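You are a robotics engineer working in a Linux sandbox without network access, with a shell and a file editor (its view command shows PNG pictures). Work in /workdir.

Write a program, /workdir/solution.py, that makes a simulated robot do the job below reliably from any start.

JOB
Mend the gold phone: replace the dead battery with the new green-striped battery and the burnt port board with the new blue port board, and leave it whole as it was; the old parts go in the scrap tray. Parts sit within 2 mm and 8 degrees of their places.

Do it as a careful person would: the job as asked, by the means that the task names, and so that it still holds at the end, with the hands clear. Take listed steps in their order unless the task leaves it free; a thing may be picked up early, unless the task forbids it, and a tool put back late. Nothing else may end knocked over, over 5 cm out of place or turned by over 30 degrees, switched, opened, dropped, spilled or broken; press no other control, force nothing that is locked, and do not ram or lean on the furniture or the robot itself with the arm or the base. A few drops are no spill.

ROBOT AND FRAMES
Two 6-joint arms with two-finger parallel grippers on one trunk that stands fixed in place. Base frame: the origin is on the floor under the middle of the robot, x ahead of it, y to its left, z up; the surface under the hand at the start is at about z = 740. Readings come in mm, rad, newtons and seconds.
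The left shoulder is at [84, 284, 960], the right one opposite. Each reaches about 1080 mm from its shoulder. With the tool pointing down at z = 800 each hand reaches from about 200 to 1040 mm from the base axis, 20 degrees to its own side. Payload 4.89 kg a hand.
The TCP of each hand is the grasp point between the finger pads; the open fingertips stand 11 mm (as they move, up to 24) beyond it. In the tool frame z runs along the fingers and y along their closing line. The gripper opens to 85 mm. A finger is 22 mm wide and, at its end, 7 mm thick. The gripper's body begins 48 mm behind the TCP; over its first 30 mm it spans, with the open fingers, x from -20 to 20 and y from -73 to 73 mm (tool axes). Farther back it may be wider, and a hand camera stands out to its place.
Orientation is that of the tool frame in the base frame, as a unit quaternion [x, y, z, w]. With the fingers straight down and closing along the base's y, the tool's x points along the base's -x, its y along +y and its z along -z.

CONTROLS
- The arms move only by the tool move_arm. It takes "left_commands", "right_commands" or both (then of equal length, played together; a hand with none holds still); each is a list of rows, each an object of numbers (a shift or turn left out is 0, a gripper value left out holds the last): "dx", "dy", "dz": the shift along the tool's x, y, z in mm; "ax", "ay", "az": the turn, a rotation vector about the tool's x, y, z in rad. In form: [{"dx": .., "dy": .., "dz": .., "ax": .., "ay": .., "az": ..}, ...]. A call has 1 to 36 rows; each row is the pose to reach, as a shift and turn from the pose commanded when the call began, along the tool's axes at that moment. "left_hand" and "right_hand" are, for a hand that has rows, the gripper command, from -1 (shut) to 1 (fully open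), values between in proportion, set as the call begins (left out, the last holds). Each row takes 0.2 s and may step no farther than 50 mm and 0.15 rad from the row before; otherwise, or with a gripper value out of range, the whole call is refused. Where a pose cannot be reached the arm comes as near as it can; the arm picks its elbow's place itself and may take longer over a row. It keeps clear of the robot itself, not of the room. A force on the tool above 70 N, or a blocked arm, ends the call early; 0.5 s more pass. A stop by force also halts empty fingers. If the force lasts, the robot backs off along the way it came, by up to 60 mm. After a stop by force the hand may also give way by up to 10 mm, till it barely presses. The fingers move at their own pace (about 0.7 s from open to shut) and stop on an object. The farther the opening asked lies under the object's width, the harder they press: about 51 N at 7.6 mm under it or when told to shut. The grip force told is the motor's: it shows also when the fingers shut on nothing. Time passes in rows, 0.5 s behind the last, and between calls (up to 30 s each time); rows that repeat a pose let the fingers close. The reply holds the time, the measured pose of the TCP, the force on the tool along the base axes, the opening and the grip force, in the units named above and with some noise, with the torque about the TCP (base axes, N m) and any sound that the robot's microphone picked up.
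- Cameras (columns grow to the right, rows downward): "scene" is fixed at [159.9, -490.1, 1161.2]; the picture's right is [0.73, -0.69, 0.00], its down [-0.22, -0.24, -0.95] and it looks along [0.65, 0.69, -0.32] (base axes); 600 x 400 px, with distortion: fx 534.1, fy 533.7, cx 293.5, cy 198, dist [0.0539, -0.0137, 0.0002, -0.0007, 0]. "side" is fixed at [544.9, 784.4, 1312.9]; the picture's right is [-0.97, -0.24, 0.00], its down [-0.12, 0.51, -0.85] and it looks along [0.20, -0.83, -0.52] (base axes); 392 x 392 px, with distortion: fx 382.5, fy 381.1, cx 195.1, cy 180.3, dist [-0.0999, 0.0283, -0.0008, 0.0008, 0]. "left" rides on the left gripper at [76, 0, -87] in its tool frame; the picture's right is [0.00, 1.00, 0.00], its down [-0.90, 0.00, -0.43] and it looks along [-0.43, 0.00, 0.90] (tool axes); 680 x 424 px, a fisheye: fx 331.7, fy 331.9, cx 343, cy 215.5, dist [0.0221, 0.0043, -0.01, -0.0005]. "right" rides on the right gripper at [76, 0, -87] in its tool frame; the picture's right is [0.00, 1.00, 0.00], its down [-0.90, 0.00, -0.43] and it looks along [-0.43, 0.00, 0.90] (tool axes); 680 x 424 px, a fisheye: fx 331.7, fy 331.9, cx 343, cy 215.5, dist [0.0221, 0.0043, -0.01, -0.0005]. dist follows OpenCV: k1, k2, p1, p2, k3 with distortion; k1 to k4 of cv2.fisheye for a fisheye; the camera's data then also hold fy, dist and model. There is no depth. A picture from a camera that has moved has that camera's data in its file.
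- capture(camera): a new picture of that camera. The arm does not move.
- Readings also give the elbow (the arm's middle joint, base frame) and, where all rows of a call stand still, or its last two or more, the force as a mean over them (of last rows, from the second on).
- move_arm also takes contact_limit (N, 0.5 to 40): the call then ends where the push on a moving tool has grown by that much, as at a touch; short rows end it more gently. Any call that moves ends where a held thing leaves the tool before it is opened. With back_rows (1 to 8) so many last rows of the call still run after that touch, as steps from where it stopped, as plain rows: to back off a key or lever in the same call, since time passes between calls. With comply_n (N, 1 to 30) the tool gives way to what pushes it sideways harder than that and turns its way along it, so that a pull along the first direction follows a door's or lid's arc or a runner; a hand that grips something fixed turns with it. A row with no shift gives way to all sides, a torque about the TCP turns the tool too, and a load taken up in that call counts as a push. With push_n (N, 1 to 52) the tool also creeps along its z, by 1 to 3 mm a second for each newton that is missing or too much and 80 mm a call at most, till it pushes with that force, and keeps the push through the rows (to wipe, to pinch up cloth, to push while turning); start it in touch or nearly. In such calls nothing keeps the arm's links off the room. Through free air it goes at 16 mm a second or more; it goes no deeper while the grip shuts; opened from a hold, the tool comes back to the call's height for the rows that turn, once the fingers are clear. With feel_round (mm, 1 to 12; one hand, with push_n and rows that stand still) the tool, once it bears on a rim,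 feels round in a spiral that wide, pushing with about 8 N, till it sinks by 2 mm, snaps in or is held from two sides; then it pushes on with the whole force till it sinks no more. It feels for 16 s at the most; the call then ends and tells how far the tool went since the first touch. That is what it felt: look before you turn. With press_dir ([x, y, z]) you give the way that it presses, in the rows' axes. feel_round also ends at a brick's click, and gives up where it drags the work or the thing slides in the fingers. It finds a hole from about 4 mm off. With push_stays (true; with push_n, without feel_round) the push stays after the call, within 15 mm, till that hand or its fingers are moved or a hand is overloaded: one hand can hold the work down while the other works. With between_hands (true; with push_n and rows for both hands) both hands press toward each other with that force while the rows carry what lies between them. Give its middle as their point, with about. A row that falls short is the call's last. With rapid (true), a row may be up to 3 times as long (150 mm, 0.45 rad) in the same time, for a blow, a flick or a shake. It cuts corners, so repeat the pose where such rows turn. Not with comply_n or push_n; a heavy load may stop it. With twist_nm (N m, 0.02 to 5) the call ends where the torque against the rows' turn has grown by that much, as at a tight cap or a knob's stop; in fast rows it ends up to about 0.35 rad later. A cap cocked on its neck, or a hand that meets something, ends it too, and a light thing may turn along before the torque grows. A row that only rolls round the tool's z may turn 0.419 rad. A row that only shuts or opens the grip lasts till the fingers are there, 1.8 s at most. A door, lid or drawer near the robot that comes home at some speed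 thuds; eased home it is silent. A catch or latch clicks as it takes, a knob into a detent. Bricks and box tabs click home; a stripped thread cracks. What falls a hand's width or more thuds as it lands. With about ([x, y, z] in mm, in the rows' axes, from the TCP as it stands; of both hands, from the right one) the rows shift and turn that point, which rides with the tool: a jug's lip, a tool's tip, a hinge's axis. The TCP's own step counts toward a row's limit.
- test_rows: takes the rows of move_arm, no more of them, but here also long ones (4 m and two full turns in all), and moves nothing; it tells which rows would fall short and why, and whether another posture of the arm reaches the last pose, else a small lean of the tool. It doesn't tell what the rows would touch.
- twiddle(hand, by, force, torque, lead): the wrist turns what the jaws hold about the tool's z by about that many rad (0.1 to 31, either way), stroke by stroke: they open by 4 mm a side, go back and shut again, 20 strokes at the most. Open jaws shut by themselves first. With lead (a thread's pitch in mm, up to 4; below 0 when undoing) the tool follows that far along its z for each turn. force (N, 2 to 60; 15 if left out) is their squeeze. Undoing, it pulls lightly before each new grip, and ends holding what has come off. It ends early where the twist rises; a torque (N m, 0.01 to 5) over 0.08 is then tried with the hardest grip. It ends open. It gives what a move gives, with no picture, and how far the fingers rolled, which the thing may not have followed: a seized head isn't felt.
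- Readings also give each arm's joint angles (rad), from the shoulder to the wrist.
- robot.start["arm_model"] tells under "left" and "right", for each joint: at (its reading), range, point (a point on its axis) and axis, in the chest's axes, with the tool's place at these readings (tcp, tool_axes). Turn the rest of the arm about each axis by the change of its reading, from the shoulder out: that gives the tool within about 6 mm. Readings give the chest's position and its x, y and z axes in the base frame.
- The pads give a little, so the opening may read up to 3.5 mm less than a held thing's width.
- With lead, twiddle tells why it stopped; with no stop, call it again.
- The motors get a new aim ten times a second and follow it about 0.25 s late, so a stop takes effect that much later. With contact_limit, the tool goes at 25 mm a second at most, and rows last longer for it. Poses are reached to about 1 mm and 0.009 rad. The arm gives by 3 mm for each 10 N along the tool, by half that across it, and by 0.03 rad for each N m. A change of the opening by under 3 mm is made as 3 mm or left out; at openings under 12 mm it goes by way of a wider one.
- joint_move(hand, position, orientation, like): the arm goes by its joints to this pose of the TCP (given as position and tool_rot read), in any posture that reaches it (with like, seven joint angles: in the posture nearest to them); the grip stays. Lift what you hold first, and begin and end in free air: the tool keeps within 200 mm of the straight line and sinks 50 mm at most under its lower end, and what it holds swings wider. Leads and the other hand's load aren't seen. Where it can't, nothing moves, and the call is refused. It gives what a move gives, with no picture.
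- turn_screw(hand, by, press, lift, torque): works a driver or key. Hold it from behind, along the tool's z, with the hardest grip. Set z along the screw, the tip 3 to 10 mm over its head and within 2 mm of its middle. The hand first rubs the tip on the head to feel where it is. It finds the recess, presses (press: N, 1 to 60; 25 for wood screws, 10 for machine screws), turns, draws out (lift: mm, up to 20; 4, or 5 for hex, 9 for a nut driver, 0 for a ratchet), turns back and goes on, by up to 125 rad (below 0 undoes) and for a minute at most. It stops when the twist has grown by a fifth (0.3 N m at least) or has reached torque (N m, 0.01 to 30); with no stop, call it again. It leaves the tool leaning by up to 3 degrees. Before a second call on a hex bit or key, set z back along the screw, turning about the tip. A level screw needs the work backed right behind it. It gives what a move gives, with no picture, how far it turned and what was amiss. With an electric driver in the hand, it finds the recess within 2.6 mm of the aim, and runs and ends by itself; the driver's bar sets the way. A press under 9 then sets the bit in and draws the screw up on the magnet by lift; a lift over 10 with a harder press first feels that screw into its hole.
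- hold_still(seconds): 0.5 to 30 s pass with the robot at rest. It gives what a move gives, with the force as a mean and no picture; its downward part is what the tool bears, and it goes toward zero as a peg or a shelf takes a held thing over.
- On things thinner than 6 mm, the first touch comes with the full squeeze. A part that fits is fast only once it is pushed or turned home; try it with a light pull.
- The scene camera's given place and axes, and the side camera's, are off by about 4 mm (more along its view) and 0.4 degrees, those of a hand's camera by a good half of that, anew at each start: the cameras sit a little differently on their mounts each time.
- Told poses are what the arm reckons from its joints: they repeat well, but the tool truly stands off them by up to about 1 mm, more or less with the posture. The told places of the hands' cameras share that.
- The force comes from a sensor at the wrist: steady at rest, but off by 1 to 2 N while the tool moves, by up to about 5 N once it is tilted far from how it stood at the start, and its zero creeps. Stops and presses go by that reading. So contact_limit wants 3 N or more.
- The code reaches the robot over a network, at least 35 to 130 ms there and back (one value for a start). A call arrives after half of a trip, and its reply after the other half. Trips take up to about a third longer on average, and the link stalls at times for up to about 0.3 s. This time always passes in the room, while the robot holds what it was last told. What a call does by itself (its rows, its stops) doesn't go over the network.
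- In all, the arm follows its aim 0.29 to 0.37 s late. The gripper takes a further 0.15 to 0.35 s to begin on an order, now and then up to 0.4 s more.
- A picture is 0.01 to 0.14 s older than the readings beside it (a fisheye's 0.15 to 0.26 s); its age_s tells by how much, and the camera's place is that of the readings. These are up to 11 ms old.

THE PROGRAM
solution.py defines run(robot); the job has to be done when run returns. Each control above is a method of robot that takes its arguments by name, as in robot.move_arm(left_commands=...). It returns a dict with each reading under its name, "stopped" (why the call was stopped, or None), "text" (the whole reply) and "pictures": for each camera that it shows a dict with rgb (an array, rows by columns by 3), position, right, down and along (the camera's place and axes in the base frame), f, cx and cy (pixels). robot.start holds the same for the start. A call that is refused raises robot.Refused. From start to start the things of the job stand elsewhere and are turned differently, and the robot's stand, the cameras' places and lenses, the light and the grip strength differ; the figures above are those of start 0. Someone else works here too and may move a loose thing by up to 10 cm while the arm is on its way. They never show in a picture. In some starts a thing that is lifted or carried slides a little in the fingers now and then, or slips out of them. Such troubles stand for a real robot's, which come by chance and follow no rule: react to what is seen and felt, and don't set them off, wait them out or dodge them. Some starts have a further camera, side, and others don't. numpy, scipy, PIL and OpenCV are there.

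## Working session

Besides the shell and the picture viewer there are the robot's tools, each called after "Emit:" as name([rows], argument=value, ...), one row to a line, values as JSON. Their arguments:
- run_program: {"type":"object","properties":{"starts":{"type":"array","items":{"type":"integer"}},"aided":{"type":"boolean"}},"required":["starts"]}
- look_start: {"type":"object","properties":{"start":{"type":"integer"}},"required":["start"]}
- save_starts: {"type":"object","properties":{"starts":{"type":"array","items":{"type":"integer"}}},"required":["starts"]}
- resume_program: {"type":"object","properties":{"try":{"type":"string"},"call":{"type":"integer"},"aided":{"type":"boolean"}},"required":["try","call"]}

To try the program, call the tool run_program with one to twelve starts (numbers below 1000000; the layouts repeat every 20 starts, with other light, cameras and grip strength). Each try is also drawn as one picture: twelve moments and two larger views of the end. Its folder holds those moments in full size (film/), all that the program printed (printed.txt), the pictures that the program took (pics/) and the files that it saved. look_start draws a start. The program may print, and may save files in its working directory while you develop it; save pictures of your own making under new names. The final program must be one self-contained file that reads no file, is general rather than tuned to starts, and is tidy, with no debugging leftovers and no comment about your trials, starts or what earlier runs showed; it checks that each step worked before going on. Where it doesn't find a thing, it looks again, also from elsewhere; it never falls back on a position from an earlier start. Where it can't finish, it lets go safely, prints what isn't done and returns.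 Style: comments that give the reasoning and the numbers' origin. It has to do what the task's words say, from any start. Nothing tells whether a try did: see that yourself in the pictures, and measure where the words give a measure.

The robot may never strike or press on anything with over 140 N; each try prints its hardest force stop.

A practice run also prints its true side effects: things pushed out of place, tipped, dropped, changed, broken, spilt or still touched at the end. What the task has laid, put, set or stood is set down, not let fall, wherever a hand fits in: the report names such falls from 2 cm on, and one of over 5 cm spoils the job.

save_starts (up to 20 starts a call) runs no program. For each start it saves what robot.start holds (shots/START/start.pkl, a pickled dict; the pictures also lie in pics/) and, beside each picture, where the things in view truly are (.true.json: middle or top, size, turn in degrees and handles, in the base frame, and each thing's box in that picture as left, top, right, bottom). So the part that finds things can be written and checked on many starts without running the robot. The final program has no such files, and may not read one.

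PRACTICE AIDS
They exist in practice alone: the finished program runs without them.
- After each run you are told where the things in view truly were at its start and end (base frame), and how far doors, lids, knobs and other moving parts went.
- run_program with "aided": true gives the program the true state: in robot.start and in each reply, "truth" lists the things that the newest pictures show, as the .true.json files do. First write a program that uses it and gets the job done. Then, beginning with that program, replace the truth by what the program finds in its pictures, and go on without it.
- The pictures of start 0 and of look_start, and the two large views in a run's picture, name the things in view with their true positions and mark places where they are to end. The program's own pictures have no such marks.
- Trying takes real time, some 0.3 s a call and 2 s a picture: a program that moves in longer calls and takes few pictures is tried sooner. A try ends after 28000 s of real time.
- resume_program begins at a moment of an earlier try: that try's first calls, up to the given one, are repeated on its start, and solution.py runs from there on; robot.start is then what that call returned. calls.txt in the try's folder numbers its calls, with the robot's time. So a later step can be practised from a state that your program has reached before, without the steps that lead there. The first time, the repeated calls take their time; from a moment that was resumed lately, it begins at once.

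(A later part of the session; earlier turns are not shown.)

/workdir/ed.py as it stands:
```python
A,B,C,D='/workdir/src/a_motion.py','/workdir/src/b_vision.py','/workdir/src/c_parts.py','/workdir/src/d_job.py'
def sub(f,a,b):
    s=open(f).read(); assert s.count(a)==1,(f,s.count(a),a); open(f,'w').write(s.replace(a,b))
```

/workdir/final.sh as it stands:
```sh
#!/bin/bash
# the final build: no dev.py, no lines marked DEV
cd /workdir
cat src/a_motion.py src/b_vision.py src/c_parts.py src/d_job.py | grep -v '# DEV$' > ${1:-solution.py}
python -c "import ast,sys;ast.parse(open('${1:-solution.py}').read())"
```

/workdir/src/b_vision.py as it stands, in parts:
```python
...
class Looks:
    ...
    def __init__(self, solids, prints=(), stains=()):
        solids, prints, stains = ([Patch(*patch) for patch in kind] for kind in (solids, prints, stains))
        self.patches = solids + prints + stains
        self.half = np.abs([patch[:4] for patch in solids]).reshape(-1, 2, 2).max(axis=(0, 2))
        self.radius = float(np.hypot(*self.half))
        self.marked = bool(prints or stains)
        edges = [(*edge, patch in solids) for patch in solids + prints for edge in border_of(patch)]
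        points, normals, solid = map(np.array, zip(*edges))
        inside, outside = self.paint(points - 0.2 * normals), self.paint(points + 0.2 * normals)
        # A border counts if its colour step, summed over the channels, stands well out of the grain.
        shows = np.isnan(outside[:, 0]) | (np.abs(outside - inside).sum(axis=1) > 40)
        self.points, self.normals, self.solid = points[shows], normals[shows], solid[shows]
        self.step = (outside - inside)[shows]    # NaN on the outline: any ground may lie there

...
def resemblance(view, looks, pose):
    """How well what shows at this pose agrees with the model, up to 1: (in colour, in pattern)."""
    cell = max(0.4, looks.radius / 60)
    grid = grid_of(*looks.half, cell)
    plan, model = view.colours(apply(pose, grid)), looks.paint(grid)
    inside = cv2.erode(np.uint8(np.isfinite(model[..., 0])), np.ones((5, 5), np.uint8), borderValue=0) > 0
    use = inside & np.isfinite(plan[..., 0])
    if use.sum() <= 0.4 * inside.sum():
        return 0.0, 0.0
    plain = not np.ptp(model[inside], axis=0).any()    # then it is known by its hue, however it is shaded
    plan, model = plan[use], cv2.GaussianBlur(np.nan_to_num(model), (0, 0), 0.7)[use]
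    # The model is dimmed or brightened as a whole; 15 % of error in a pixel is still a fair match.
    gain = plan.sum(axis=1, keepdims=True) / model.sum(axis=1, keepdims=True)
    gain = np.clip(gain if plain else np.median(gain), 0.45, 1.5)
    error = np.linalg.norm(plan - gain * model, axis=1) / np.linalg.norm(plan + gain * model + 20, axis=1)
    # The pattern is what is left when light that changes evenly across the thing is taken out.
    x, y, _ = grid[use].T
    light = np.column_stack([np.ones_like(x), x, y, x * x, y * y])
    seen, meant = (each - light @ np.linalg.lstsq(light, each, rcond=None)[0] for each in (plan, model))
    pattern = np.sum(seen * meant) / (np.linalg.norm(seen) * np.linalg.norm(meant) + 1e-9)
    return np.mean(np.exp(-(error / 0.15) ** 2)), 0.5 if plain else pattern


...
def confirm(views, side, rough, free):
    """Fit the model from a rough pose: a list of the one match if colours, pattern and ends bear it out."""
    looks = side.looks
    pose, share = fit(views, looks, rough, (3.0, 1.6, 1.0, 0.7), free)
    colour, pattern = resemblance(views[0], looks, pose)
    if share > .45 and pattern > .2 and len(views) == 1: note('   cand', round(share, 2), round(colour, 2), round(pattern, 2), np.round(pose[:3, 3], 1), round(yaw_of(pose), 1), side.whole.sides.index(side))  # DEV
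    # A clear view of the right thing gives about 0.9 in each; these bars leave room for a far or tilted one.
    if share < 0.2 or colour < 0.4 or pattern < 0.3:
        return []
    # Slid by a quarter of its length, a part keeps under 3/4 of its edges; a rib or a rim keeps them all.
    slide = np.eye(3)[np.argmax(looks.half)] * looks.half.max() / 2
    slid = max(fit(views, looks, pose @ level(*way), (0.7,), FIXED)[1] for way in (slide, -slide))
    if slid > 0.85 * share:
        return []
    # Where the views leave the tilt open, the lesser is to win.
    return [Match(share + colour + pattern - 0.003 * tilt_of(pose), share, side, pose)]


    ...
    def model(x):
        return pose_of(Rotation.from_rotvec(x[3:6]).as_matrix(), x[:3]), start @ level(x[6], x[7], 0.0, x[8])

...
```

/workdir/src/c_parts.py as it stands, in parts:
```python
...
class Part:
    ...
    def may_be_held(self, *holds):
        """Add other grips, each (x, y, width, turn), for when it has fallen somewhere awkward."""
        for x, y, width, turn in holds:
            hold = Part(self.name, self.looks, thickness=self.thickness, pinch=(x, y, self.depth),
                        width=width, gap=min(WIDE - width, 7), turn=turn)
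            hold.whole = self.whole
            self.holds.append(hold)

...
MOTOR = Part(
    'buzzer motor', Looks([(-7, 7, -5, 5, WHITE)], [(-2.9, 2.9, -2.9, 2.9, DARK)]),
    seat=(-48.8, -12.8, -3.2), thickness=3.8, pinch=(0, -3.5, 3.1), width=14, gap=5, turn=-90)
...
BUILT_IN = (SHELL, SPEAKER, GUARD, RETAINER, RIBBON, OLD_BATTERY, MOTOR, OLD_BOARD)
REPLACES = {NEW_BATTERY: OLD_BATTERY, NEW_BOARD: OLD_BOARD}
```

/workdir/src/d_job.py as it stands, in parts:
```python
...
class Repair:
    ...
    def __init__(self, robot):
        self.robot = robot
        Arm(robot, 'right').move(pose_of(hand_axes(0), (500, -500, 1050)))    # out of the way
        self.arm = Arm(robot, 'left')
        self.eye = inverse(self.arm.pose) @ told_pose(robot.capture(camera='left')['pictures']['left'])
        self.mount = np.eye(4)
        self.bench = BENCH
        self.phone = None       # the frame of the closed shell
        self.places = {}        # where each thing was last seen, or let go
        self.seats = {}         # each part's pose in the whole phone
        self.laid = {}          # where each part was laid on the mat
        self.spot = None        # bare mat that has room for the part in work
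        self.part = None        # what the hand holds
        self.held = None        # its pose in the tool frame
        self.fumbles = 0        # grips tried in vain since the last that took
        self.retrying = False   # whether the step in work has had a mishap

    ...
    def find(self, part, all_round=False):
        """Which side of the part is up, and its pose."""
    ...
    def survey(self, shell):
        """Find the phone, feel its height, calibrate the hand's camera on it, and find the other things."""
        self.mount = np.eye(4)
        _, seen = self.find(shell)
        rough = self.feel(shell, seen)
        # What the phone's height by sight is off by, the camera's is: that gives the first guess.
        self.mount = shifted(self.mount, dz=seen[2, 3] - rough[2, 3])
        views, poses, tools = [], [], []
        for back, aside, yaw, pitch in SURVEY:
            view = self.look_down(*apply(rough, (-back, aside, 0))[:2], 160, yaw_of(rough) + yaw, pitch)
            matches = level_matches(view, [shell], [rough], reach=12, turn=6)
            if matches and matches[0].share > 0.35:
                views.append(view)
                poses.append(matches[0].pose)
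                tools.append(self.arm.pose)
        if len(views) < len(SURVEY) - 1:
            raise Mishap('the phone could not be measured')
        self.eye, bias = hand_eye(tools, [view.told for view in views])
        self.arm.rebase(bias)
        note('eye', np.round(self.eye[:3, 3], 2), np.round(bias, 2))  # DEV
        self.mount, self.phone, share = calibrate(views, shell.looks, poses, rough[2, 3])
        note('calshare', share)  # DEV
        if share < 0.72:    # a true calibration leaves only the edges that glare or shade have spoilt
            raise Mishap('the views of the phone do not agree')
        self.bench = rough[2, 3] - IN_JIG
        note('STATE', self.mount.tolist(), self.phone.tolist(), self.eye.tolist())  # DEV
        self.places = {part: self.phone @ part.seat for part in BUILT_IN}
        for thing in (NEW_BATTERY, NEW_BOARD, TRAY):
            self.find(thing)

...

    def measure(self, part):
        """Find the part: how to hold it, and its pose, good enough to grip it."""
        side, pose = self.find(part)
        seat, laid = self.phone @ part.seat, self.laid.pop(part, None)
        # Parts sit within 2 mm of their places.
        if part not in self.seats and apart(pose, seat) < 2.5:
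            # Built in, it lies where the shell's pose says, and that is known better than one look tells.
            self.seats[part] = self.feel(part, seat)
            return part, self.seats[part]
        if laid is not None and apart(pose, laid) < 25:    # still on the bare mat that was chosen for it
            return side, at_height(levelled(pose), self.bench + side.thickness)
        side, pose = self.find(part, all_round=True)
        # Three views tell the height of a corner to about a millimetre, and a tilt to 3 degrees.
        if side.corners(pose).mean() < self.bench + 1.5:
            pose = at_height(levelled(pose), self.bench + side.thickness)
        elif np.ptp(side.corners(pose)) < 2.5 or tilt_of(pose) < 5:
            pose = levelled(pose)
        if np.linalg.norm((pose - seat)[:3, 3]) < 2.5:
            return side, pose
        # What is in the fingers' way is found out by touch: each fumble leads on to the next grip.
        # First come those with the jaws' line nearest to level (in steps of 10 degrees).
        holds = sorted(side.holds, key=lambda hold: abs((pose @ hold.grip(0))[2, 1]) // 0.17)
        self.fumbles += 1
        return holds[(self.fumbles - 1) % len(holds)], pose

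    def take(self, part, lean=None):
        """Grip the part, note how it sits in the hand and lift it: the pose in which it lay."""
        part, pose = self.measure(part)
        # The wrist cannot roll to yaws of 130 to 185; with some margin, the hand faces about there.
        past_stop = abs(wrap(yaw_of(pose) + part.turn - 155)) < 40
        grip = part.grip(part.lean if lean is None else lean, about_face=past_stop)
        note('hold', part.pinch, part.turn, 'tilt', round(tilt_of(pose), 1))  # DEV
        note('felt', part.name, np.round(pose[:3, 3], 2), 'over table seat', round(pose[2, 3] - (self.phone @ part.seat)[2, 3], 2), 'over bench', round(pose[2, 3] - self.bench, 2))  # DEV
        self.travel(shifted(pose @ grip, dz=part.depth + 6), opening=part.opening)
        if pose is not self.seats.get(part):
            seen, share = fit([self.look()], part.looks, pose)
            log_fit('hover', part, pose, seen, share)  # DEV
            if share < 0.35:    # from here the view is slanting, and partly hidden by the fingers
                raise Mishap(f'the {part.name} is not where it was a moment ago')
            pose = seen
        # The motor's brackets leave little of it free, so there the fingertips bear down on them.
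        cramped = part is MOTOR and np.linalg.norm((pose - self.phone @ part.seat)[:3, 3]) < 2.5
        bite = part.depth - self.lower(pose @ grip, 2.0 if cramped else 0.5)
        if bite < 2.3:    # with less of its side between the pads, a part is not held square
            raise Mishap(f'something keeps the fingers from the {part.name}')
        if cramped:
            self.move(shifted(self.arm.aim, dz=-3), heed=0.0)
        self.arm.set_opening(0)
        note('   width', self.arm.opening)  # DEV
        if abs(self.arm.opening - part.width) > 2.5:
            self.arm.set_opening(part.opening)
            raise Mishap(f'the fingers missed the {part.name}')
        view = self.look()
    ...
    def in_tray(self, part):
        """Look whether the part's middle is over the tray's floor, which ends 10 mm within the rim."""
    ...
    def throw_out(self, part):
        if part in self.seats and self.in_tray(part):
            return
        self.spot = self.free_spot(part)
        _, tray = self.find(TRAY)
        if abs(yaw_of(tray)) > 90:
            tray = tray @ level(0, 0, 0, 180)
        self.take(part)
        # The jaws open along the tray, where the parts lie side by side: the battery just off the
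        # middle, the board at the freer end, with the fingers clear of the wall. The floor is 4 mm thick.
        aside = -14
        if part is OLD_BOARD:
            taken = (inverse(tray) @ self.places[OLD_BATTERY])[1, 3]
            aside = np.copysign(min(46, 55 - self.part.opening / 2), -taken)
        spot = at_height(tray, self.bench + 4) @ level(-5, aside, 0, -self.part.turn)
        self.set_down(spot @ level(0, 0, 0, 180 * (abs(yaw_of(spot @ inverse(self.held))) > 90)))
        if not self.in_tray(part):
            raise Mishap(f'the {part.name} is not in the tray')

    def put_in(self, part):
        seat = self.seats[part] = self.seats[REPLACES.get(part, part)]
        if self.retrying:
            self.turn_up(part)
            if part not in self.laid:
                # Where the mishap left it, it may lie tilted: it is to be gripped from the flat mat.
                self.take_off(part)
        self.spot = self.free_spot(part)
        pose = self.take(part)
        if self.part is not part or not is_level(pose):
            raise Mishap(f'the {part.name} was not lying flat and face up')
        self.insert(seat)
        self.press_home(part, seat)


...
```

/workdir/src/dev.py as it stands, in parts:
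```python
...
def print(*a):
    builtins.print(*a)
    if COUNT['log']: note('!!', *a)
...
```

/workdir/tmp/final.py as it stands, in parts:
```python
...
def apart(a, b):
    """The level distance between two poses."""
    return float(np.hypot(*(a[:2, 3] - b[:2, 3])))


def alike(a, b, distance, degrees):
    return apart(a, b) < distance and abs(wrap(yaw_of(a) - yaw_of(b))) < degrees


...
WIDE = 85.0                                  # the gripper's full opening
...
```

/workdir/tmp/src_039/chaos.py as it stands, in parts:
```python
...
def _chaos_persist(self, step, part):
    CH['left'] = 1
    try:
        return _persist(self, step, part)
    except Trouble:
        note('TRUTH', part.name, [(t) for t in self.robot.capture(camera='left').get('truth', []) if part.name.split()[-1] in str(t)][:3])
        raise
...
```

View /workdir/tmp/m.png

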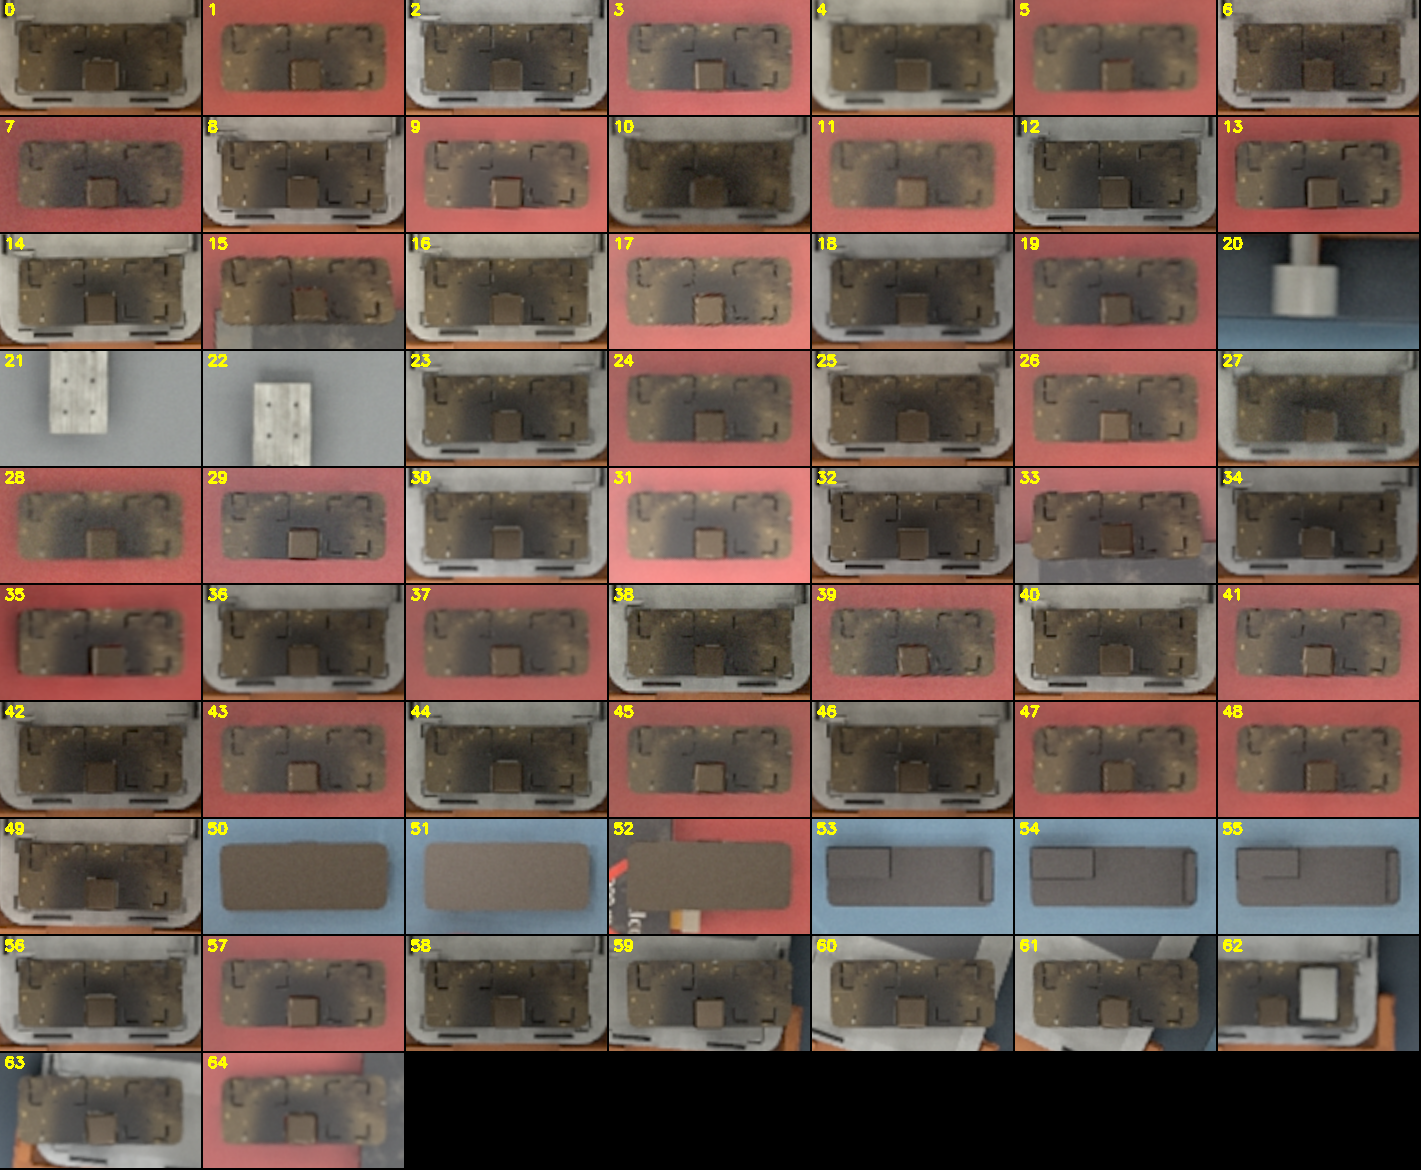

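```bash
cd /workdir && cat > tmp/e6.py <<'E'
from ed import *
sub(B,'''        self.marked = bool(prints or stains)
''','''        self.marked = bool(prints or stains)
        self.plain = len({patch.colour for patch in self.patches}) == 1
''')
sub(B,'''    plain = not np.ptp(model[inside], axis=0).any()    # then it is known by its hue, however it is shaded
''','')
sub(B,'''    # The model is dimmed or brightened as a whole; 15 % of error in a pixel is still a fair match.
''','''    # The model is dimmed or brightened as a whole; a plain one is known by its hue, however it is
    # shaded. 15 % of error in a pixel is still a fair match.
''')
sub(B,'gain = np.clip(gain if plain else','gain = np.clip(gain if looks.plain else')
sub(B,'0.5 if plain else pattern','pattern')
sub(B,'''    if share < 0.2 or colour < 0.4 or pattern < 0.3:
        return []
''','''    if share < 0.2 or colour < 0.4 or (pattern < 0.3 and not looks.plain):
        return []
    if looks.plain:
        pattern = -0.3    # a plain back fits the face's outline too, so it has to lose where markings show
''')
sub(C,'gap=min(WIDE - width, 7)','gap=min(WIDE - width, 5)')
sub(D,'''        self.seats = {}         # each part's pose in the whole phone
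''','''        self.seats = {}         # each part's pose in the whole phone; a spare has that of the old part
        self.untouched = set(BUILT_IN)
''')
sub(D,'''        self.places = {part: self.phone @ part.seat for part in BUILT_IN}
''','''        self.seats = {part: self.phone @ part.seat for part in BUILT_IN}
        self.places = dict(self.seats)
''')
sub(D,'''    def measure(self, part):
        """Find the part: how to hold it, and its pose, good enough to grip it."""
        side, pose = self.find(part)
        seat, laid = self.phone @ part.seat, self.laid.pop(part, None)
        # Parts sit within 2 mm of their places.
        if part not in self.seats and apart(pose, seat) < 2.5:
''','''    def at_seat(self, part, pose):
        """Parts sit within 2 mm and 8 degrees of their places; heights are seen to a millimetre or two."""
        seat = self.phone @ part.seat
        return alike(pose, seat, 2.5, 8) and abs(pose[2, 3] - seat[2, 3]) < 2.5

    def measure(self, part):
        """Find the part: how to hold it, and its pose, good enough to grip it."""
        side, pose = self.find(part)
        seat, laid = self.phone @ part.seat, self.laid.pop(part, None)
        built_in = part in self.untouched and apart(pose, seat) < 2.5
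        self.untouched.discard(part)
        if built_in:
''')
sub(D,'''            # Built in, it lies where the shell's pose says''','''            # Then it lies where the shell's pose says''')
sub(D,'''        if np.linalg.norm((pose - seat)[:3, 3]) < 2.5:
            return side, pose
''','''        if side is part and self.at_seat(part, pose):
            return part, pose
''')
sub(D,'''        cramped = part is MOTOR and np.linalg.norm((pose - self.phone @ part.seat)[:3, 3]) < 2.5
''','''        cramped = part is MOTOR and self.at_seat(part, pose)
''')
sub(D,'''        if pose is not self.seats.get(part):
''','''        # A last look corrects a loose part's place, unless the hand leans too far over for that.
        if pose is not self.seats.get(part) and lean is None:
''')
sub(D,'''        if bite < 2.3:    # with less of its side between the pads, a part is not held square
''','''        # It takes 2.3 mm of its side between the pads to hold a part square; half of that will get it
        # out of an awkward place.
        if bite < (1.2 if self.retrying else 2.3):
''')
sub(D,'        if part in self.seats and self.in_tray(part):','        if part not in self.untouched and self.in_tray(part):')
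sub(D,'''        seat = self.seats[part] = self.seats[REPLACES.get(part, part)]
''','''        seat = self.seats[REPLACES.get(part, part)]
''')
sub(D,'''        self.seats = {}         # each part's pose in the whole phone; a spare has that of the old part
        self.untouched = set(BUILT_IN)
''','''        self.seats = {}         # each built-in part's pose in the whole phone
        self.untouched = {*BUILT_IN}
''')
E
PYTHONPATH=.:$PYTHONPATH python tmp/e6.py; PYTHONPATH=.:$PYTHONPATH python tmp/w6.py | awk '{print}' | python -c "
import sys,re
for l in sys.stdin:
    a=re.findall(r'(face|other) (None|\([\d.]+)',l);f,o=[0 if x[1]=='None' else float(x[1][1:]) for x in a]
    if f<o+.25: print(l.strip())
"; sed -n '/def at_seat/,/def release/p' src/d_job.py | grep -v '# DEV$'
```

```text
20 037_start12 buzzer motor face None other (1.43, 0.74)
21 037_start12 buzzer motor face (1.41, 0.44) other (1.52, 0.82)
22 037_start12 buzzer motor face (1.04, 0.23) other (1.64, 0.94)
50 040_start10 burnt port board face None other (1.56, 0.87)
51 040_start10 burnt port board face None other (1.6, 0.96)
52 040_start10 burnt port board face None other (1.53, 0.84)
53 040_start10 loudspeaker face None other (1.57, 0.89)
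54 040_start10 loudspeaker face None other (1.59, 0.91)
55 040_start10 loudspeaker face None other (1.65, 0.97)
62 040_start17 buzzer motor face (1.16, 0.28) other (1.69, 1.0)
    def at_seat(self, part, pose):
        """Parts sit within 2 mm and 8 degrees of their places; heights are seen to a millimetre or two."""
        seat = self.phone @ part.seat
        return alike(pose, seat, 2.5, 8) and abs(pose[2, 3] - seat[2, 3]) < 2.5

    def measure(self, part):
        """Find the part: how to hold it, and its pose, good enough to grip it."""
        side, pose = self.find(part)
        seat, laid = self.phone @ part.seat, self.laid.pop(part, None)
        built_in = part in self.untouched and apart(pose, seat) < 2.5
        self.untouched.discard(part)
        if built_in:
            # Then it lies where the shell's pose says, and that is known better than one look tells.
            self.seats[part] = self.feel(part, seat)
            return part, self.seats[part]
        if laid is not None and apart(pose, laid) < 25:    # still on the bare mat that was chosen for it
            return side, at_height(levelled(pose), self.bench + side.thickness)
        side, pose = self.find(part, all_round=True)
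        # Three views tell the height of a corner to about a millimetre, and a tilt to 3 degrees.
        if side.corners(pose).mean() < self.bench + 1.5:
            pose = at_height(levelled(pose), self.bench + side.thickness)
        elif np.ptp(side.corners(pose)) < 2.5 or tilt_of(pose) < 5:
            pose = levelled(pose)
        if side is part and self.at_seat(part, pose):
            return part, pose
        # What is in the fingers' way is found out by touch: each fumble leads on to the next grip.
        # First come those with the jaws' line nearest to level (in steps of 10 degrees).
        holds = sorted(side.holds, key=lambda hold: abs((pose @ hold.grip(0))[2, 1]) // 0.17)
        self.fumbles += 1
        return holds[(self.fumbles - 1) % len(holds)], pose

    def take(self, part, lean=None):
        """Grip the part, note how it sits in the hand and lift it: the pose in which it lay."""
        part, pose = self.measure(part)
        # The wrist cannot roll to yaws of 130 to 185; with some margin, the hand faces about there.
        past_stop = abs(wrap(yaw_of(pose) + part.turn - 155)) < 40
        grip = part.grip(part.lean if lean is None else lean, about_face=past_stop)
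        self.travel(shifted(pose @ grip, dz=part.depth + 6), opening=part.opening)
        # A last look corrects a loose part's place, unless the hand leans too far over for that.
        if pose is not self.seats.get(part) and lean is None:
            seen, share = fit([self.look()], part.looks, pose)
            if share < 0.35:    # from here the view is slanting, and partly hidden by the fingers
                raise Mishap(f'the {part.name} is not where it was a moment ago')
            pose = seen
        # The motor's brackets leave little of it free, so there the fingertips bear down on them.
        cramped = part is MOTOR and self.at_seat(part, pose)
        bite = part.depth - self.lower(pose @ grip, 2.0 if cramped else 0.5)
        # It takes 2.3 mm of its side between the pads to hold a part square; half of that will get it
        # out of an awkward place.
        if bite < (1.2 if self.retrying else 2.3):
            raise Mishap(f'something keeps the fingers from the {part.name}')
        if cramped:
            self.move(shifted(self.arm.aim, dz=-3), heed=0.0)
        self.arm.set_opening(0)
        if abs(self.arm.opening - part.width) > 2.5:
            self.arm.set_opening(part.opening)
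            raise Mishap(f'the fingers missed the {part.name}')
        view = self.look()
        # The jaws centre and square the part; only its place along the pads is left to be seen.
        squared = view.tool @ inverse(grip)
        squared = squared @ level(*(np.add(part.along[:3], (0, 0, 1)) * (inverse(squared) @ pose)[:3, 3]))
        seen, share = fit([view], part.looks, squared, free=part.along)
        self.part, self.held, self.fumbles = part, inverse(view.tool) @ seen, 0
        # Clips let go at up to 40 N, by when the arm has given 14 mm and more.
        self.arm.sounds.clear()
        slack = self.arm.force[2]
        self.move(shifted(self.arm.aim, dz=10), step=2, heed=0.0)
        for _ in range(3):
            # What bore down on the brackets has to be taken off the pull.
            if self.arm.force[2] < slack - (14 if cramped else 6):
                self.move(shifted(self.arm.aim, dz=5), step=2, heed=0.0)
        return pose

    def release(self):
```

```bash
cd /workdir && python - <<'E'
from ed import *
sub(D,'''        self.arm.sounds.clear()
        slack = self.arm.force[2]
''','''        self.arm.sounds.clear()  # DEV
        slack = self.arm.force[2]
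''')
E
./final.sh tmp/final.py; rm -rf tmp/src_041; cp -r src tmp/src_041; ./build.sh; cat src/chaos.py >> solution.py; sed -i "s/^P_DROP, SEED = .*/P_DROP, SEED = 0.4, 2/; s/    CH\['left'\] = 1/    CH['left'] = int(step.__name__ == 'put_in')/" solution.py; tail -12 solution.py | grep -E "left|SEED"
```

```text
    CH['left'] = int(step.__name__ == 'put_in')
        note('TRUTH', part.name, [(t) for t in self.robot.capture(camera='left').get('truth', []) if part.name.split()[-1] in str(t)][:3])
P_DROP, SEED = 0.4, 2
```

Emit:
run_program(starts=[1,4,5,8,12,14], aided=true)

```text
start 1: the program ran to its end; ended at 1371 s after 785 calls; force stops 0; side effects: none; picture: runs/041_start1/film.png
truly, at the start (base frame, mm): green-striped battery middle [585.0, 94.0, 755.0], turned -112.0 degrees; blue port board middle [546.0, 10.0, 755.0], turned -112.0 degrees; phone mid frame middle [739.0, 147.0, 765.0], turned -90.0 degrees; gold back shell middle [739.0, 147.0, 767.0], turned -90.0 degrees; scrap top [815.0, -26.0, 744.0], turned -92.0 degrees; yellow sim card middle [681.0, 575.0, 753.0], turned -90.0 degrees; coin motor middle [754.0, 567.0, 755.0], turned -90.0 degrees; ringer speaker middle [681.0, 647.0, 755.0], turned -90.0 degrees; white torch module middle [754.0, 619.0, 755.0], turned -90.0 degrees; spares rest middle [563.0, 51.0, 746.0], turned -112.0 degrees; ribbed rest middle [759.0, 347.0, 745.0], turned -90.0 degrees; module rest middle [759.0, 647.0, 746.0], turned -90.0 degrees; square camera middle [754.0, 672.0, 755.0], turned -90.0 degrees; steel board shield middle [831.0, 575.0, 755.0], turned -90.0 degrees; green menu pad middle [681.0, 722.0, 755.0], turned -90.0 degrees; white number pad middle [831.0, 652.0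, 755.0], turned -90.0 degrees
truly, at the end (base frame, mm): green-striped battery middle [737.0, 147.0, 765.0], turned -90.0 degrees; blue port board middle [690.0, 147.0, 766.0], turned -90.0 degrees; phone mid frame middle [739.0, 147.0, 765.0], turned -90.0 degrees; gold back shell middle [739.0, 147.0, 767.0], turned -90.0 degrees; dead battery middle [814.0, -41.0, 746.0], turned -91.0 degrees; burnt port board middle [811.0, 20.0, 746.0], turned -2.0 degrees; scrap top [815.0, -26.0, 744.0], turned -92.0 degrees; scrap tray middle [815.0, -26.0, 752.0], turned -92.0 degrees; leaflet middle [1014.0, 183.0, 873.0], turned -93.0 degrees; new display middle [572.0, -382.0, 753.0], turned 180.0 degrees; spares rest middle [563.0, 51.0, 746.0], turned -112.0 degrees; red frame middle [637.0, -617.0, 756.0], turned 180.0 degrees; display rest middle [622.0, -382.0, 746.0], turned -90.0 degrees; rubber press pad middle [677.0, -382.0, 757.0], turned -90.0 degrees; ribbed rest middle [759.0, 347.0, 745.0], turned -90.0 degrees; drip tray middle [807.0, -427.0, 749.0], turned -90.0 degrees
(test) the green-striped battery dropped; trying again
the green-striped battery slipped out of the fingers; trying again
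(test) the ribbon bridge dropped; trying again
(test) the steel retainer dropped; trying again
(test) the board guard dropped; trying again
The phone is mended.

start 4: the program ran to its end; ended at 1224 s after 623 calls; force stops 0; side effects: none; picture: runs/041_start4/film.png
truly, at the start (base frame, mm): green-striped battery middle [636.0, 24.0, 755.0], turned -68.0 degrees; blue port board middle [667.0, -64.0, 755.0], turned -68.0 degrees; phone mid frame middle [739.0, 147.0, 765.0], turned -90.0 degrees; gold back shell middle [739.0, 147.0, 767.0], turned -90.0 degrees; scrap top [815.0, 6.0, 744.0], turned -86.0 degrees; spares rest middle [650.0, -22.0, 746.0], turned -68.0 degrees; ribbed rest middle [759.0, 347.0, 745.0], turned -90.0 degrees; yellow sim card middle [681.0, 575.0, 753.0], turned -90.0 degrees; new display middle [572.0, -382.0, 753.0], turned 180.0 degrees; scrap tray middle [815.0, 6.0, 752.0], turned -86.0 degrees; display rest middle [622.0, -382.0, 746.0], turned -90.0 degrees; rubber press pad middle [677.0, -382.0, 757.0], turned -90.0 degrees; ringer speaker middle [681.0, 647.0, 755.0], turned -90.0 degrees
truly, at the end (base frame, mm): green-striped battery middle [737.0, 147.0, 765.0], turned -90.0 degrees; blue port board middle [690.0, 146.0, 766.0], turned -90.0 degrees; steel buzzer motor middle [690.0, 134.0, 766.0], turned -90.0 degrees; phone mid frame middle [739.0, 147.0, 765.0], turned -90.0 degrees; orange ribbon bridge middle [518.0, 428.0, 747.0], turned -90.0 degrees; steel retainer middle [602.0, 345.0, 742.0], turned -90.0 degrees; black board guard middle [428.0, 170.0, 743.0], turned -87.0 degrees; loudspeaker unit middle [584.0, 126.0, 743.0], turned -90.0 degrees; gold back shell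 middle [542.0, 255.0, 744.0], turned -90.0 degrees; dead battery middle [815.0, -8.0, 746.0], turned -86.0 degrees; burnt port board middle [806.0, 52.0, 746.0], turned 4.0 degrees; scrap top [815.0, 6.0, 744.0], turned -86.0 degrees; ribbed rest middle [759.0, 347.0, 745.0], turned -90.0 degrees; coin motor middle [754.0, 567.0, 755.0], turned -90.0 degrees; steel board shield middle [831.0, 575.0, 755.0], turned -90.0 degrees; yellow sim card middle [681.0, 575.0, 753.0], turned -90.0 degrees
(test) the buzzer motor dropped; trying again
(test) the ribbon bridge dropped; trying again
something keeps the fingers from the ribbon bridge; trying again
Giving up: the ribbon bridge is nowhere to be seen. Not done: fit the ribbon bridge, fit the steel retainer, fit the board guard, fit the loudspeaker, fit the gold back shell, check on the dead battery, check on the burnt port board.

start 5: the program ran to its end; ended at 1676 s after 895 calls; force stops 0; side effects: none; picture: runs/041_start5/film.png
truly, at the start (base frame, mm): green-striped battery middle [648.0, 76.0, 755.0], turned -94.0 degrees; blue port board middle [637.0, -17.0, 755.0], turned -94.0 degrees; phone mid frame middle [739.0, 247.0, 765.0], turned -90.0 degrees; gold back shell middle [739.0, 247.0, 767.0], turned -90.0 degrees; scrap top [782.0, 19.0, 744.0], turned -92.0 degrees; spares rest middle [640.0, 28.0, 746.0], turned -94.0 degrees; yellow sim card middle [681.0, 675.0, 753.0], turned -90.0 degrees; ribbed rest middle [759.0, 447.0, 745.0], turned -90.0 degrees; new display middle [572.0, -282.0, 753.0], turned 180.0 degrees; display rest middle [622.0, -282.0, 746.0], turned -90.0 degrees; coin motor middle [754.0, 667.0, 755.0], turned -90.0 degrees; rubber press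 pad middle [677.0, -282.0, 757.0], turned -90.0 degrees; ringer speaker middle [681.0, 747.0, 755.0], turned -90.0 degrees; scrap tray middle [782.0, 19.0, 752.0], turned -92.0 degrees; white torch module middle [754.0, 719.0, 755.0], turned -90.0 degrees; steel board shield middle [831.0, 675.0, 755.0], turned -90.0 degrees
truly, at the end (base frame, mm): green-striped battery middle [737.0, 247.0, 765.0], turned -90.0 degrees; blue port board middle [691.0, 246.0, 766.0], turned -90.0 degrees; phone mid frame middle [739.0, 247.0, 765.0], turned -90.0 degrees; gold back shell middle [739.0, 247.0, 767.0], turned -90.0 degrees; dead battery middle [783.0, 21.0, 746.0], turned -92.0 degrees; burnt port board middle [776.0, -30.0, 746.0], turned -1.0 degrees; scrap top [782.0, 16.0, 744.0], turned -91.0 degrees; scrap tray middle [782.0, 16.0, 752.0], turned -91.0 degrees; spares rest middle [641.0, 28.0, 746.0], turned -94.0 degrees; red frame middle [637.0, -517.0, 756.0], turned 180.0 degrees; new display middle [572.0, -282.0, 753.0], turned 180.0 degrees; leaflet middle [1029.0, 249.0, 873.0], turned -91.0 degrees; rubber press pad middle [677.0, -282.0, 757.0], turned -90.0 degrees; display rest middle [622.0, -282.0, 746.0], turned -90.0 degrees; drip tray middle [807.0, -327.0, 749.0], turned -90.0 degrees
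the dead battery slipped out of the fingers; trying again
the arm was stopped: stopped in row 2 (left hand): the held thing left the tool; the commanded pose is now the measured one
(test) the blue port board dropped; trying again
(test) the buzzer motor dropped; trying again
(test) the green-striped battery dropped; trying again
the board guard does not drop into its seat; trying again
(test) the board guard dropped
(test) the loudspeaker dropped; trying again
(test) the gold back shell dropped; trying again
the gold back shell slipped out of the fingers; trying again
The phone is mended.

start 8: the program ran to its end; ended at 1538 s after 839 calls; force stops 0; side effects: none; picture: runs/041_start8/film.png
truly, at the start (base frame, mm): green-striped battery middle [583.0, 49.0, 755.0], turned -99.0 degrees; blue port board middle [565.0, -42.0, 755.0], turned -99.0 degrees; phone mid frame middle [739.0, 147.0, 765.0], turned -90.0 degrees; gold back shell middle [739.0, 147.0, 767.0], turned -90.0 degrees; scrap top [769.0, -37.0, 744.0], turned -107.0 degrees; spares rest middle [572.0, 2.0, 746.0], turned -99.0 degrees; yellow sim card middle [681.0, 575.0, 753.0], turned -90.0 degrees; scrap tray middle [769.0, -37.0, 752.0], turned -107.0 degrees; ribbed rest middle [759.0, 347.0, 745.0], turned -90.0 degrees; ringer speaker middle [681.0, 647.0, 755.0], turned -90.0 degrees; white torch module middle [754.0, 619.0, 755.0], turned -90.0 degrees; new display middle [572.0, -382.0, 753.0], turned 180.0 degrees; steel board shield middle [831.0, 575.0, 755.0], turned -90.0 degrees; square camera middle [754.0, 672.0, 755.0], turned -90.0 degrees; module rest middle [759.0, 647.0, 746.0], turned -90.0 degrees; display rest middle [622.0, -382.0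, 746.0], turned -90.0 degrees
truly, at the end (base frame, mm): green-striped battery middle [737.0, 147.0, 765.0], turned -90.0 degrees; blue port board middle [690.0, 147.0, 766.0], turned -90.0 degrees; phone mid frame middle [739.0, 147.0, 765.0], turned -90.0 degrees; gold back shell middle [739.0, 147.0, 767.0], turned -90.0 degrees; dead battery middle [765.0, -51.0, 746.0], turned -107.0 degrees; burnt port board middle [778.0, 8.0, 746.0], turned -17.0 degrees; scrap top [769.0, -37.0, 744.0], turned -107.0 degrees; scrap tray middle [769.0, -37.0, 752.0], turned -107.0 degrees; leaflet middle [1021.0, 130.0, 873.0], turned -86.0 degrees; spares rest middle [572.0, 2.0, 746.0], turned -99.0 degrees; new display middle [572.0, -382.0, 753.0], turned 180.0 degrees; red frame middle [637.0, -617.0, 756.0], turned 180.0 degrees; display rest middle [622.0, -382.0, 746.0], turned -90.0 degrees; rubber press pad middle [677.0, -382.0, 757.0], turned -90.0 degrees; ribbed rest middle [759.0, 347.0, 745.0], turned -90.0 degrees; drip tray middle [807.0, -427.0, 749.0], turned -90.0 degrees
the ribbon bridge slipped out of the fingers; trying again
(test) the buzzer motor dropped; trying again
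something keeps the fingers from the buzzer motor; trying again
(test) the green-striped battery dropped; trying again
the ribbon bridge was not lying flat and face up; trying again
(test) the ribbon bridge dropped; trying again
the ribbon bridge slipped out of the fingers; trying again
The phone is mended.

start 12: the program ran to its end; ended at 1321 s after 730 calls; force stops 0; side effects: none; picture: runs/041_start12/film.png
truly, at the start (base frame, mm): green-striped battery middle [617.0, 13.0, 755.0], turned -125.0 degrees; blue port board middle [561.0, -61.0, 755.0], turned -125.0 degrees; phone mid frame middle [739.0, 147.0, 765.0], turned -90.0 degrees; gold back shell middle [739.0, 147.0, 767.0], turned -90.0 degrees; scrap top [786.0, -108.0, 744.0], turned -127.0 degrees; ribbed rest middle [759.0, 347.0, 745.0], turned -90.0 degrees; yellow sim card middle [681.0, 575.0, 753.0], turned -90.0 degrees; coin motor middle [754.0, 567.0, 755.0], turned -90.0 degrees; white torch module middle [754.0, 619.0, 755.0], turned -90.0 degrees; steel board shield middle [831.0, 575.0, 755.0], turned -90.0 degrees; ringer speaker middle [681.0, 647.0, 755.0], turned -90.0 degrees; spares rest middle [587.0, -24.0, 746.0], turned -125.0 degrees; module rest middle [759.0, 647.0, 746.0], turned -90.0 degrees; new display middle [572.0, -382.0, 753.0], turned 180.0 degrees; square camera middle [754.0, 672.0, 755.0], turned -90.0 degrees; white number pad middle [831.0, 652.0, 755.0], turned -90.0 degrees
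truly, at the end (base frame, mm): green-striped battery middle [737.0, 146.0, 765.0], turned -90.0 degrees; blue port board middle [690.0, 147.0, 766.0], turned -90.0 degrees; phone mid frame middle [739.0, 147.0, 765.0], turned -90.0 degrees; gold back shell middle [739.0, 147.0, 767.0], turned -90.0 degrees; dead battery middle [778.0, -118.0, 746.0], turned -128.0 degrees; burnt port board middle [811.0, -68.0, 746.0], turned -39.0 degrees; scrap top [786.0, -108.0, 744.0], turned -127.0 degrees; scrap tray middle [786.0, -108.0, 752.0], turned -127.0 degrees; leaflet middle [1014.0, 57.0, 873.0], turned -93.0 degrees; spares rest middle [587.0, -24.0, 746.0], turned -125.0 degrees; new display middle [572.0, -382.0, 753.0], turned 180.0 degrees; red frame middle [637.0, -617.0, 756.0], turned 180.0 degrees; display rest middle [622.0, -382.0, 746.0], turned -90.0 degrees; rubber press pad middle [677.0, -382.0, 757.0], turned -90.0 degrees; drip tray middle [807.0, -427.0, 749.0], turned -90.0 degrees; ribbed rest middle [759.0, 347.0, 745.0], turned -90.0 degrees
(test) the green-striped battery dropped; trying again
the gold back shell stands 0.6 mm proud; trying again
(test) the gold back shell dropped; trying again
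The phone is mended.

start 14: the program ran to its end; ended at 1557 s after 901 calls; force stops 0; side effects: none; picture: runs/041_start14/film.png
truly, at the start (base frame, mm): green-striped battery middle [611.0, 28.0, 755.0], turned -65.0 degrees; blue port board middle [646.0, -59.0, 755.0], turned -65.0 degrees; phone mid frame middle [739.0, 147.0, 765.0], turned -90.0 degrees; gold back shell middle [739.0, 147.0, 767.0], turned -90.0 degrees; scrap top [906.0, -50.0, 744.0], turned -94.0 degrees; ribbed rest middle [759.0, 347.0, 745.0], turned -90.0 degrees; spares rest middle [627.0, -18.0, 746.0], turned -65.0 degrees; yellow sim card middle [681.0, 575.0, 753.0], turned -90.0 degrees; coin motor middle [754.0, 567.0, 755.0], turned -90.0 degrees; white torch module middle [754.0, 619.0, 755.0], turned -90.0 degrees; steel board shield middle [831.0, 575.0, 755.0], turned -90.0 degrees; ringer speaker middle [681.0, 647.0, 755.0], turned -90.0 degrees; new display middle [572.0, -382.0, 753.0], turned 180.0 degrees; leaflet middle [1017.0, 254.0, 873.0], turned -90.0 degrees; display rest middle [622.0, -382.0, 746.0], turned -90.0 degrees; rubber press pad middle [677.0, -382.0, 757.0], turned -90.0 degrees
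truly, at the end (base frame, mm): green-striped battery middle [737.0, 147.0, 765.0], turned -90.0 degrees; blue port board middle [690.0, 147.0, 766.0], turned -90.0 degrees; phone mid frame middle [739.0, 147.0, 765.0], turned -90.0 degrees; gold back shell middle [739.0, 147.0, 767.0], turned -90.0 degrees; dead battery middle [908.0, -65.0, 746.0], turned -91.0 degrees; burnt port board middle [905.0, -4.0, 746.0], turned -6.0 degrees; scrap top [906.0, -50.0, 744.0], turned -94.0 degrees; scrap tray middle [906.0, -50.0, 752.0], turned -94.0 degrees; spares rest middle [627.0, -18.0, 746.0], turned -65.0 degrees; new display middle [572.0, -382.0, 753.0], turned 180.0 degrees; leaflet middle [1017.0, 254.0, 873.0], turned -90.0 degrees; red frame middle [637.0, -617.0, 756.0], turned 180.0 degrees; display rest middle [622.0, -382.0, 746.0], turned -90.0 degrees; rubber press pad middle [677.0, -382.0, 757.0], turned -90.0 degrees; ribbed rest middle [759.0, 347.0, 745.0], turned -90.0 degrees; drip tray middle [807.0, -427.0, 749.0], turned -90.0 degrees
the blue port board was not lying flat and face up; trying again
(test) the green-striped battery dropped; trying again
something keeps the fingers from the green-striped battery; trying again
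(test) the ribbon bridge dropped; trying again
(test) the steel retainer dropped; trying again
something keeps the fingers from the steel retainer; trying again
something keeps the fingers from the steel retainer; trying again
something keeps the fingers from the steel retainer; trying again
something keeps the fingers from the steel retainer; trying again
(test) the board guard dropped; trying again
(test) the loudspeaker dropped; trying again
The phone is mended.
```

```bash
cd /workdir && d=runs/041_start12; sed -n '/===== put_in gold/,$p' $d/log.txt | grep -E '^(   proud|   press|!!)' | cut -c1-120 | head -14; grep -m1 'felt gold' $d/log.txt; grep -h 'felt gold' $d/log.txt | tail -1; echo; d=runs/041_start14; sed -n '/===== put_in blue/,/!!/p' $d/log.txt | grep -E 'tilted|felt' | cut -c1-120; echo; d=runs/041_start4; n=$(grep -n '^DROP' $d/log.txt | tail -1 | cut -d: -f1); tail -n +$n $d/log.txt | grep -E '^(PIC|   SIDE|hold|!!|find)' | cut -c1-70 | tr '\n' ';' | cut -c1-2300; grep TRUTH $d/log.txt | cut -c1-250; for s in 1 8; do grep -B7 'slipped out' runs/041_start$s/log.txt | tail -8 | cut -c1-150; done
```

```text
   proud gold back shell 1.7 []
   press 1.3 [-2.4  0.8 12.4] []
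   press 1.0 [-3.4 -0.5 18.6] []
   press 1.0 [-4.9 -0.2 22.7] []
   press 0.8 [-6.3  0.4 28.7] []
   press 0.7 [-8.2  1.1 35.1] []
   press -0.3 [-10.3   1.4  39.7] ['heard: snap']
   proud gold back shell 0.6 ['heard: snap']
!! the gold back shell stands 0.6 mm proud; trying again
!! (test) the gold back shell dropped; trying again
   proud gold back shell 1.4 []
   press 1.0 [-1.2 -0.6 12.4] []
   press 1.0 [-3.4 -0.4 18.6] []
   press 1.0 [-4.5 -0.3 22.8] []
felt gold back shell [739.41 145.97 771.4 ] over table seat -0.5 over bench 30.8
felt gold back shell [533.41 145.76 748.75] over table seat -23.15 over bench 8.15

   tilted 2.32 0.68 0 [644.6 -59.5 760.2] [-0.1 -6.  24.5] tilt 5.9
   tilted 2.32 0.67 0 [644.6 -59.5 760.2] [-0.1 -6.  24.5] tilt 6.0
   tilted 2.32 0.67 0 [644.6 -59.5 760.2] [-0.1 -6.  24.5] tilt 6.0
felt blue port board [644.6  -59.48 760.23] over table seat -8.97 over bench 18.93

!! (test) the ribbon bridge dropped; trying again;find ribbon bridge;PIC 98 85.2 [732.1 118.7 797.9] 783.7;PIC 99 85.2 [680.1  82.6 797.5] 788.2;PIC 100 85.2 [789.4  83.5 797.3] 790.8;PIC 101 85.2 [732.  118.  862.6] 793.8;PIC 102 85.2 [705.2 172.2 797.8] 806.1;   SIDE 1 [706.9 213.9 743.7] -3;PIC 103 85.2 [599.  297.4 932.3] 811.9;find ribbon bridge;PIC 104 85.2 [705.2 172.5 797. ] 816.7;   SIDE 1 [707.  214.2 743.6] -3;find ribbon bridge;PIC 105 85.2 [705.  172.7 798. ] 820.0;PIC 106 85.2 [647.5 131.6 797.4] 823.4;PIC 107 85.2 [757.2 125.  797. ] 826.0;   SIDE 1 [707.  214.4 743.1] -3;hold (np.float64(8.881784197001252e-16), np.float64(-4.0), 3.400000000;PIC 108 85.2 [707.2 210.5 761.4] 829.9;!! something keeps the fingers from the ribbon bridge; trying again;find ribbon bridge;PIC 109 85.2 [705.1 172.9 796.9] 839.9;   SIDE 1 [707.2 214.3 744.1] -3;PIC 110 85.2 [600.2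 296.7 932.7] 845.8;find ribbon bridge;PIC 111 85.2 [705.1 172.8 797.7] 850.5;   SIDE 1 [707.2 214.2 743.8] -3;find ribbon bridge;PIC 112 85.2 [705.  173.1 797.8] 853.8;PIC 113 85.2 [648.1 130.9 797.1] 857.1;PIC 114 85.2 [757.9 125.  797.5] 859.7;   SIDE 1 [707.1 214.3 744.1] -3;hold (0, -2.5, 3.4000000000000004) -90 tilt 0.0;PIC 115 85.2 [706.7 211.2 761.9] 864.6;PIC 116 80.9 [707.2 211.2 753. ] 872.4;find ribbon bridge;PIC 117 85.2 [516.6 467.4 797.3] 893.5;   SIDE 1 [516.6 425.6 743.9] -180;find ribbon bridge;PIC 118 85.2 [516.6 467.4 797.4] 896.8;   SIDE 1 [516.6 425.6 743.9] -180;hold (np.float64(8.881784197001252e-16), np.float64(-4.0), 3.400000000;PIC 119 80.9 [516.8 436.6 755.4] 908.0;find ribbon bridge;PIC 120 85.2 [516.9 467.8 797.6] 928.6;   SIDE 1 [517.1 436.  743.9] 179;find ribbon bridge;PIC 121 85.2 [517.6 477.1 797.1] 931.9;   SIDE 1 [517.4 436.1 743.7] 180;hold (np.float64(8.881784197001252e-16), np.float64(-4.0), 3.400000000;PIC 122 80.9 [517.8 446.8 755.7] 943.0;find ribbon bridge;PIC 123 85.2 [516.4 467.8 797.5] 963.6;   SIDE 1 [517.3 436.2 743.6] 179;find ribbon bridge;PIC 124 85.2 [518.9 477.8 797.8] 966.8;   SIDE 1 [517.4 436.2 744.1] 179;hold (np.float64(8.881784197001252e-16), np.float64(-4.0), 3.400000000;PIC 125 80.9 [517.8 446.9 755.7] 977.9;find ribbon bridge;PIC 126 85.2 [517.1 467.4 797.5] 998.3;PIC 127 85.2 [572.5 513.4 797.6] 1001.7;PIC 128 85.2 [462.4 513.2 797.
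TRUTH ribbon bridge [{'name': 'orange ribbon bridge', 'centre': [518.0, 428.0, 747.0], 'size': [14.0, 81.0, 4.0], 'yaw': -90.0, 'tilt': 90, 'foot_top_z': [740.0, 754.0]}]
   lower [-0.22 -0.06 -1.  ] [-0.11 -0.11  0.17] [ 0.7 -0.2  0.3]
   width 48.1
PIC 82 48.1 [560.5 478.2 761.7] 683.0
   FIT gripped | green-striped battery | [ 0.18  0.   -0.  ] 0.0 0.88 | at [558.73, 478.27, 745.1, 0.35]
   held [-0.21  0.   -0.68]
   pulled [] [ 0.2  0.3 -0.8] [-0.3 -0.   9.9]
    mv 687.4 [734.2 148.5 798. ] -> [696.3, 221.8, 797.9] F [ 0.3  0.3 -0.3] w 0.0 {} stopped in row 10 (left hand): the held thing left the tool; the
!! the green-striped battery slipped out of the fingers; trying again
   lower [-0.69  0.71 -0.34] [ 0.   -0.11  0.15] [ 0.1  0.5 -0.2]
   width 80.8
PIC 139 80.8 [518.2 371.8 753.2] 1057.2
   FIT gripped | ribbon bridge | [ 0.   -0.55  0.  ] 0.0 0.79 | at [514.77, 371.84, 744.5, 91.6]
   held [-1.15 -0.    0.05]
   pulled [] [ 0.3  0.4 -1.4] [ 0.  -0.3  9. ]
    mv 1065.9 [518.3 468.2 760.1] -> [520.4, 467.8, 767.4] F [2.4 0.4 8.6] w 0.0 {'contact_limit': 5} stopped in row 8 (left hand): the held thing lef
!! the ribbon bridge slipped out of the fingers; trying again
```

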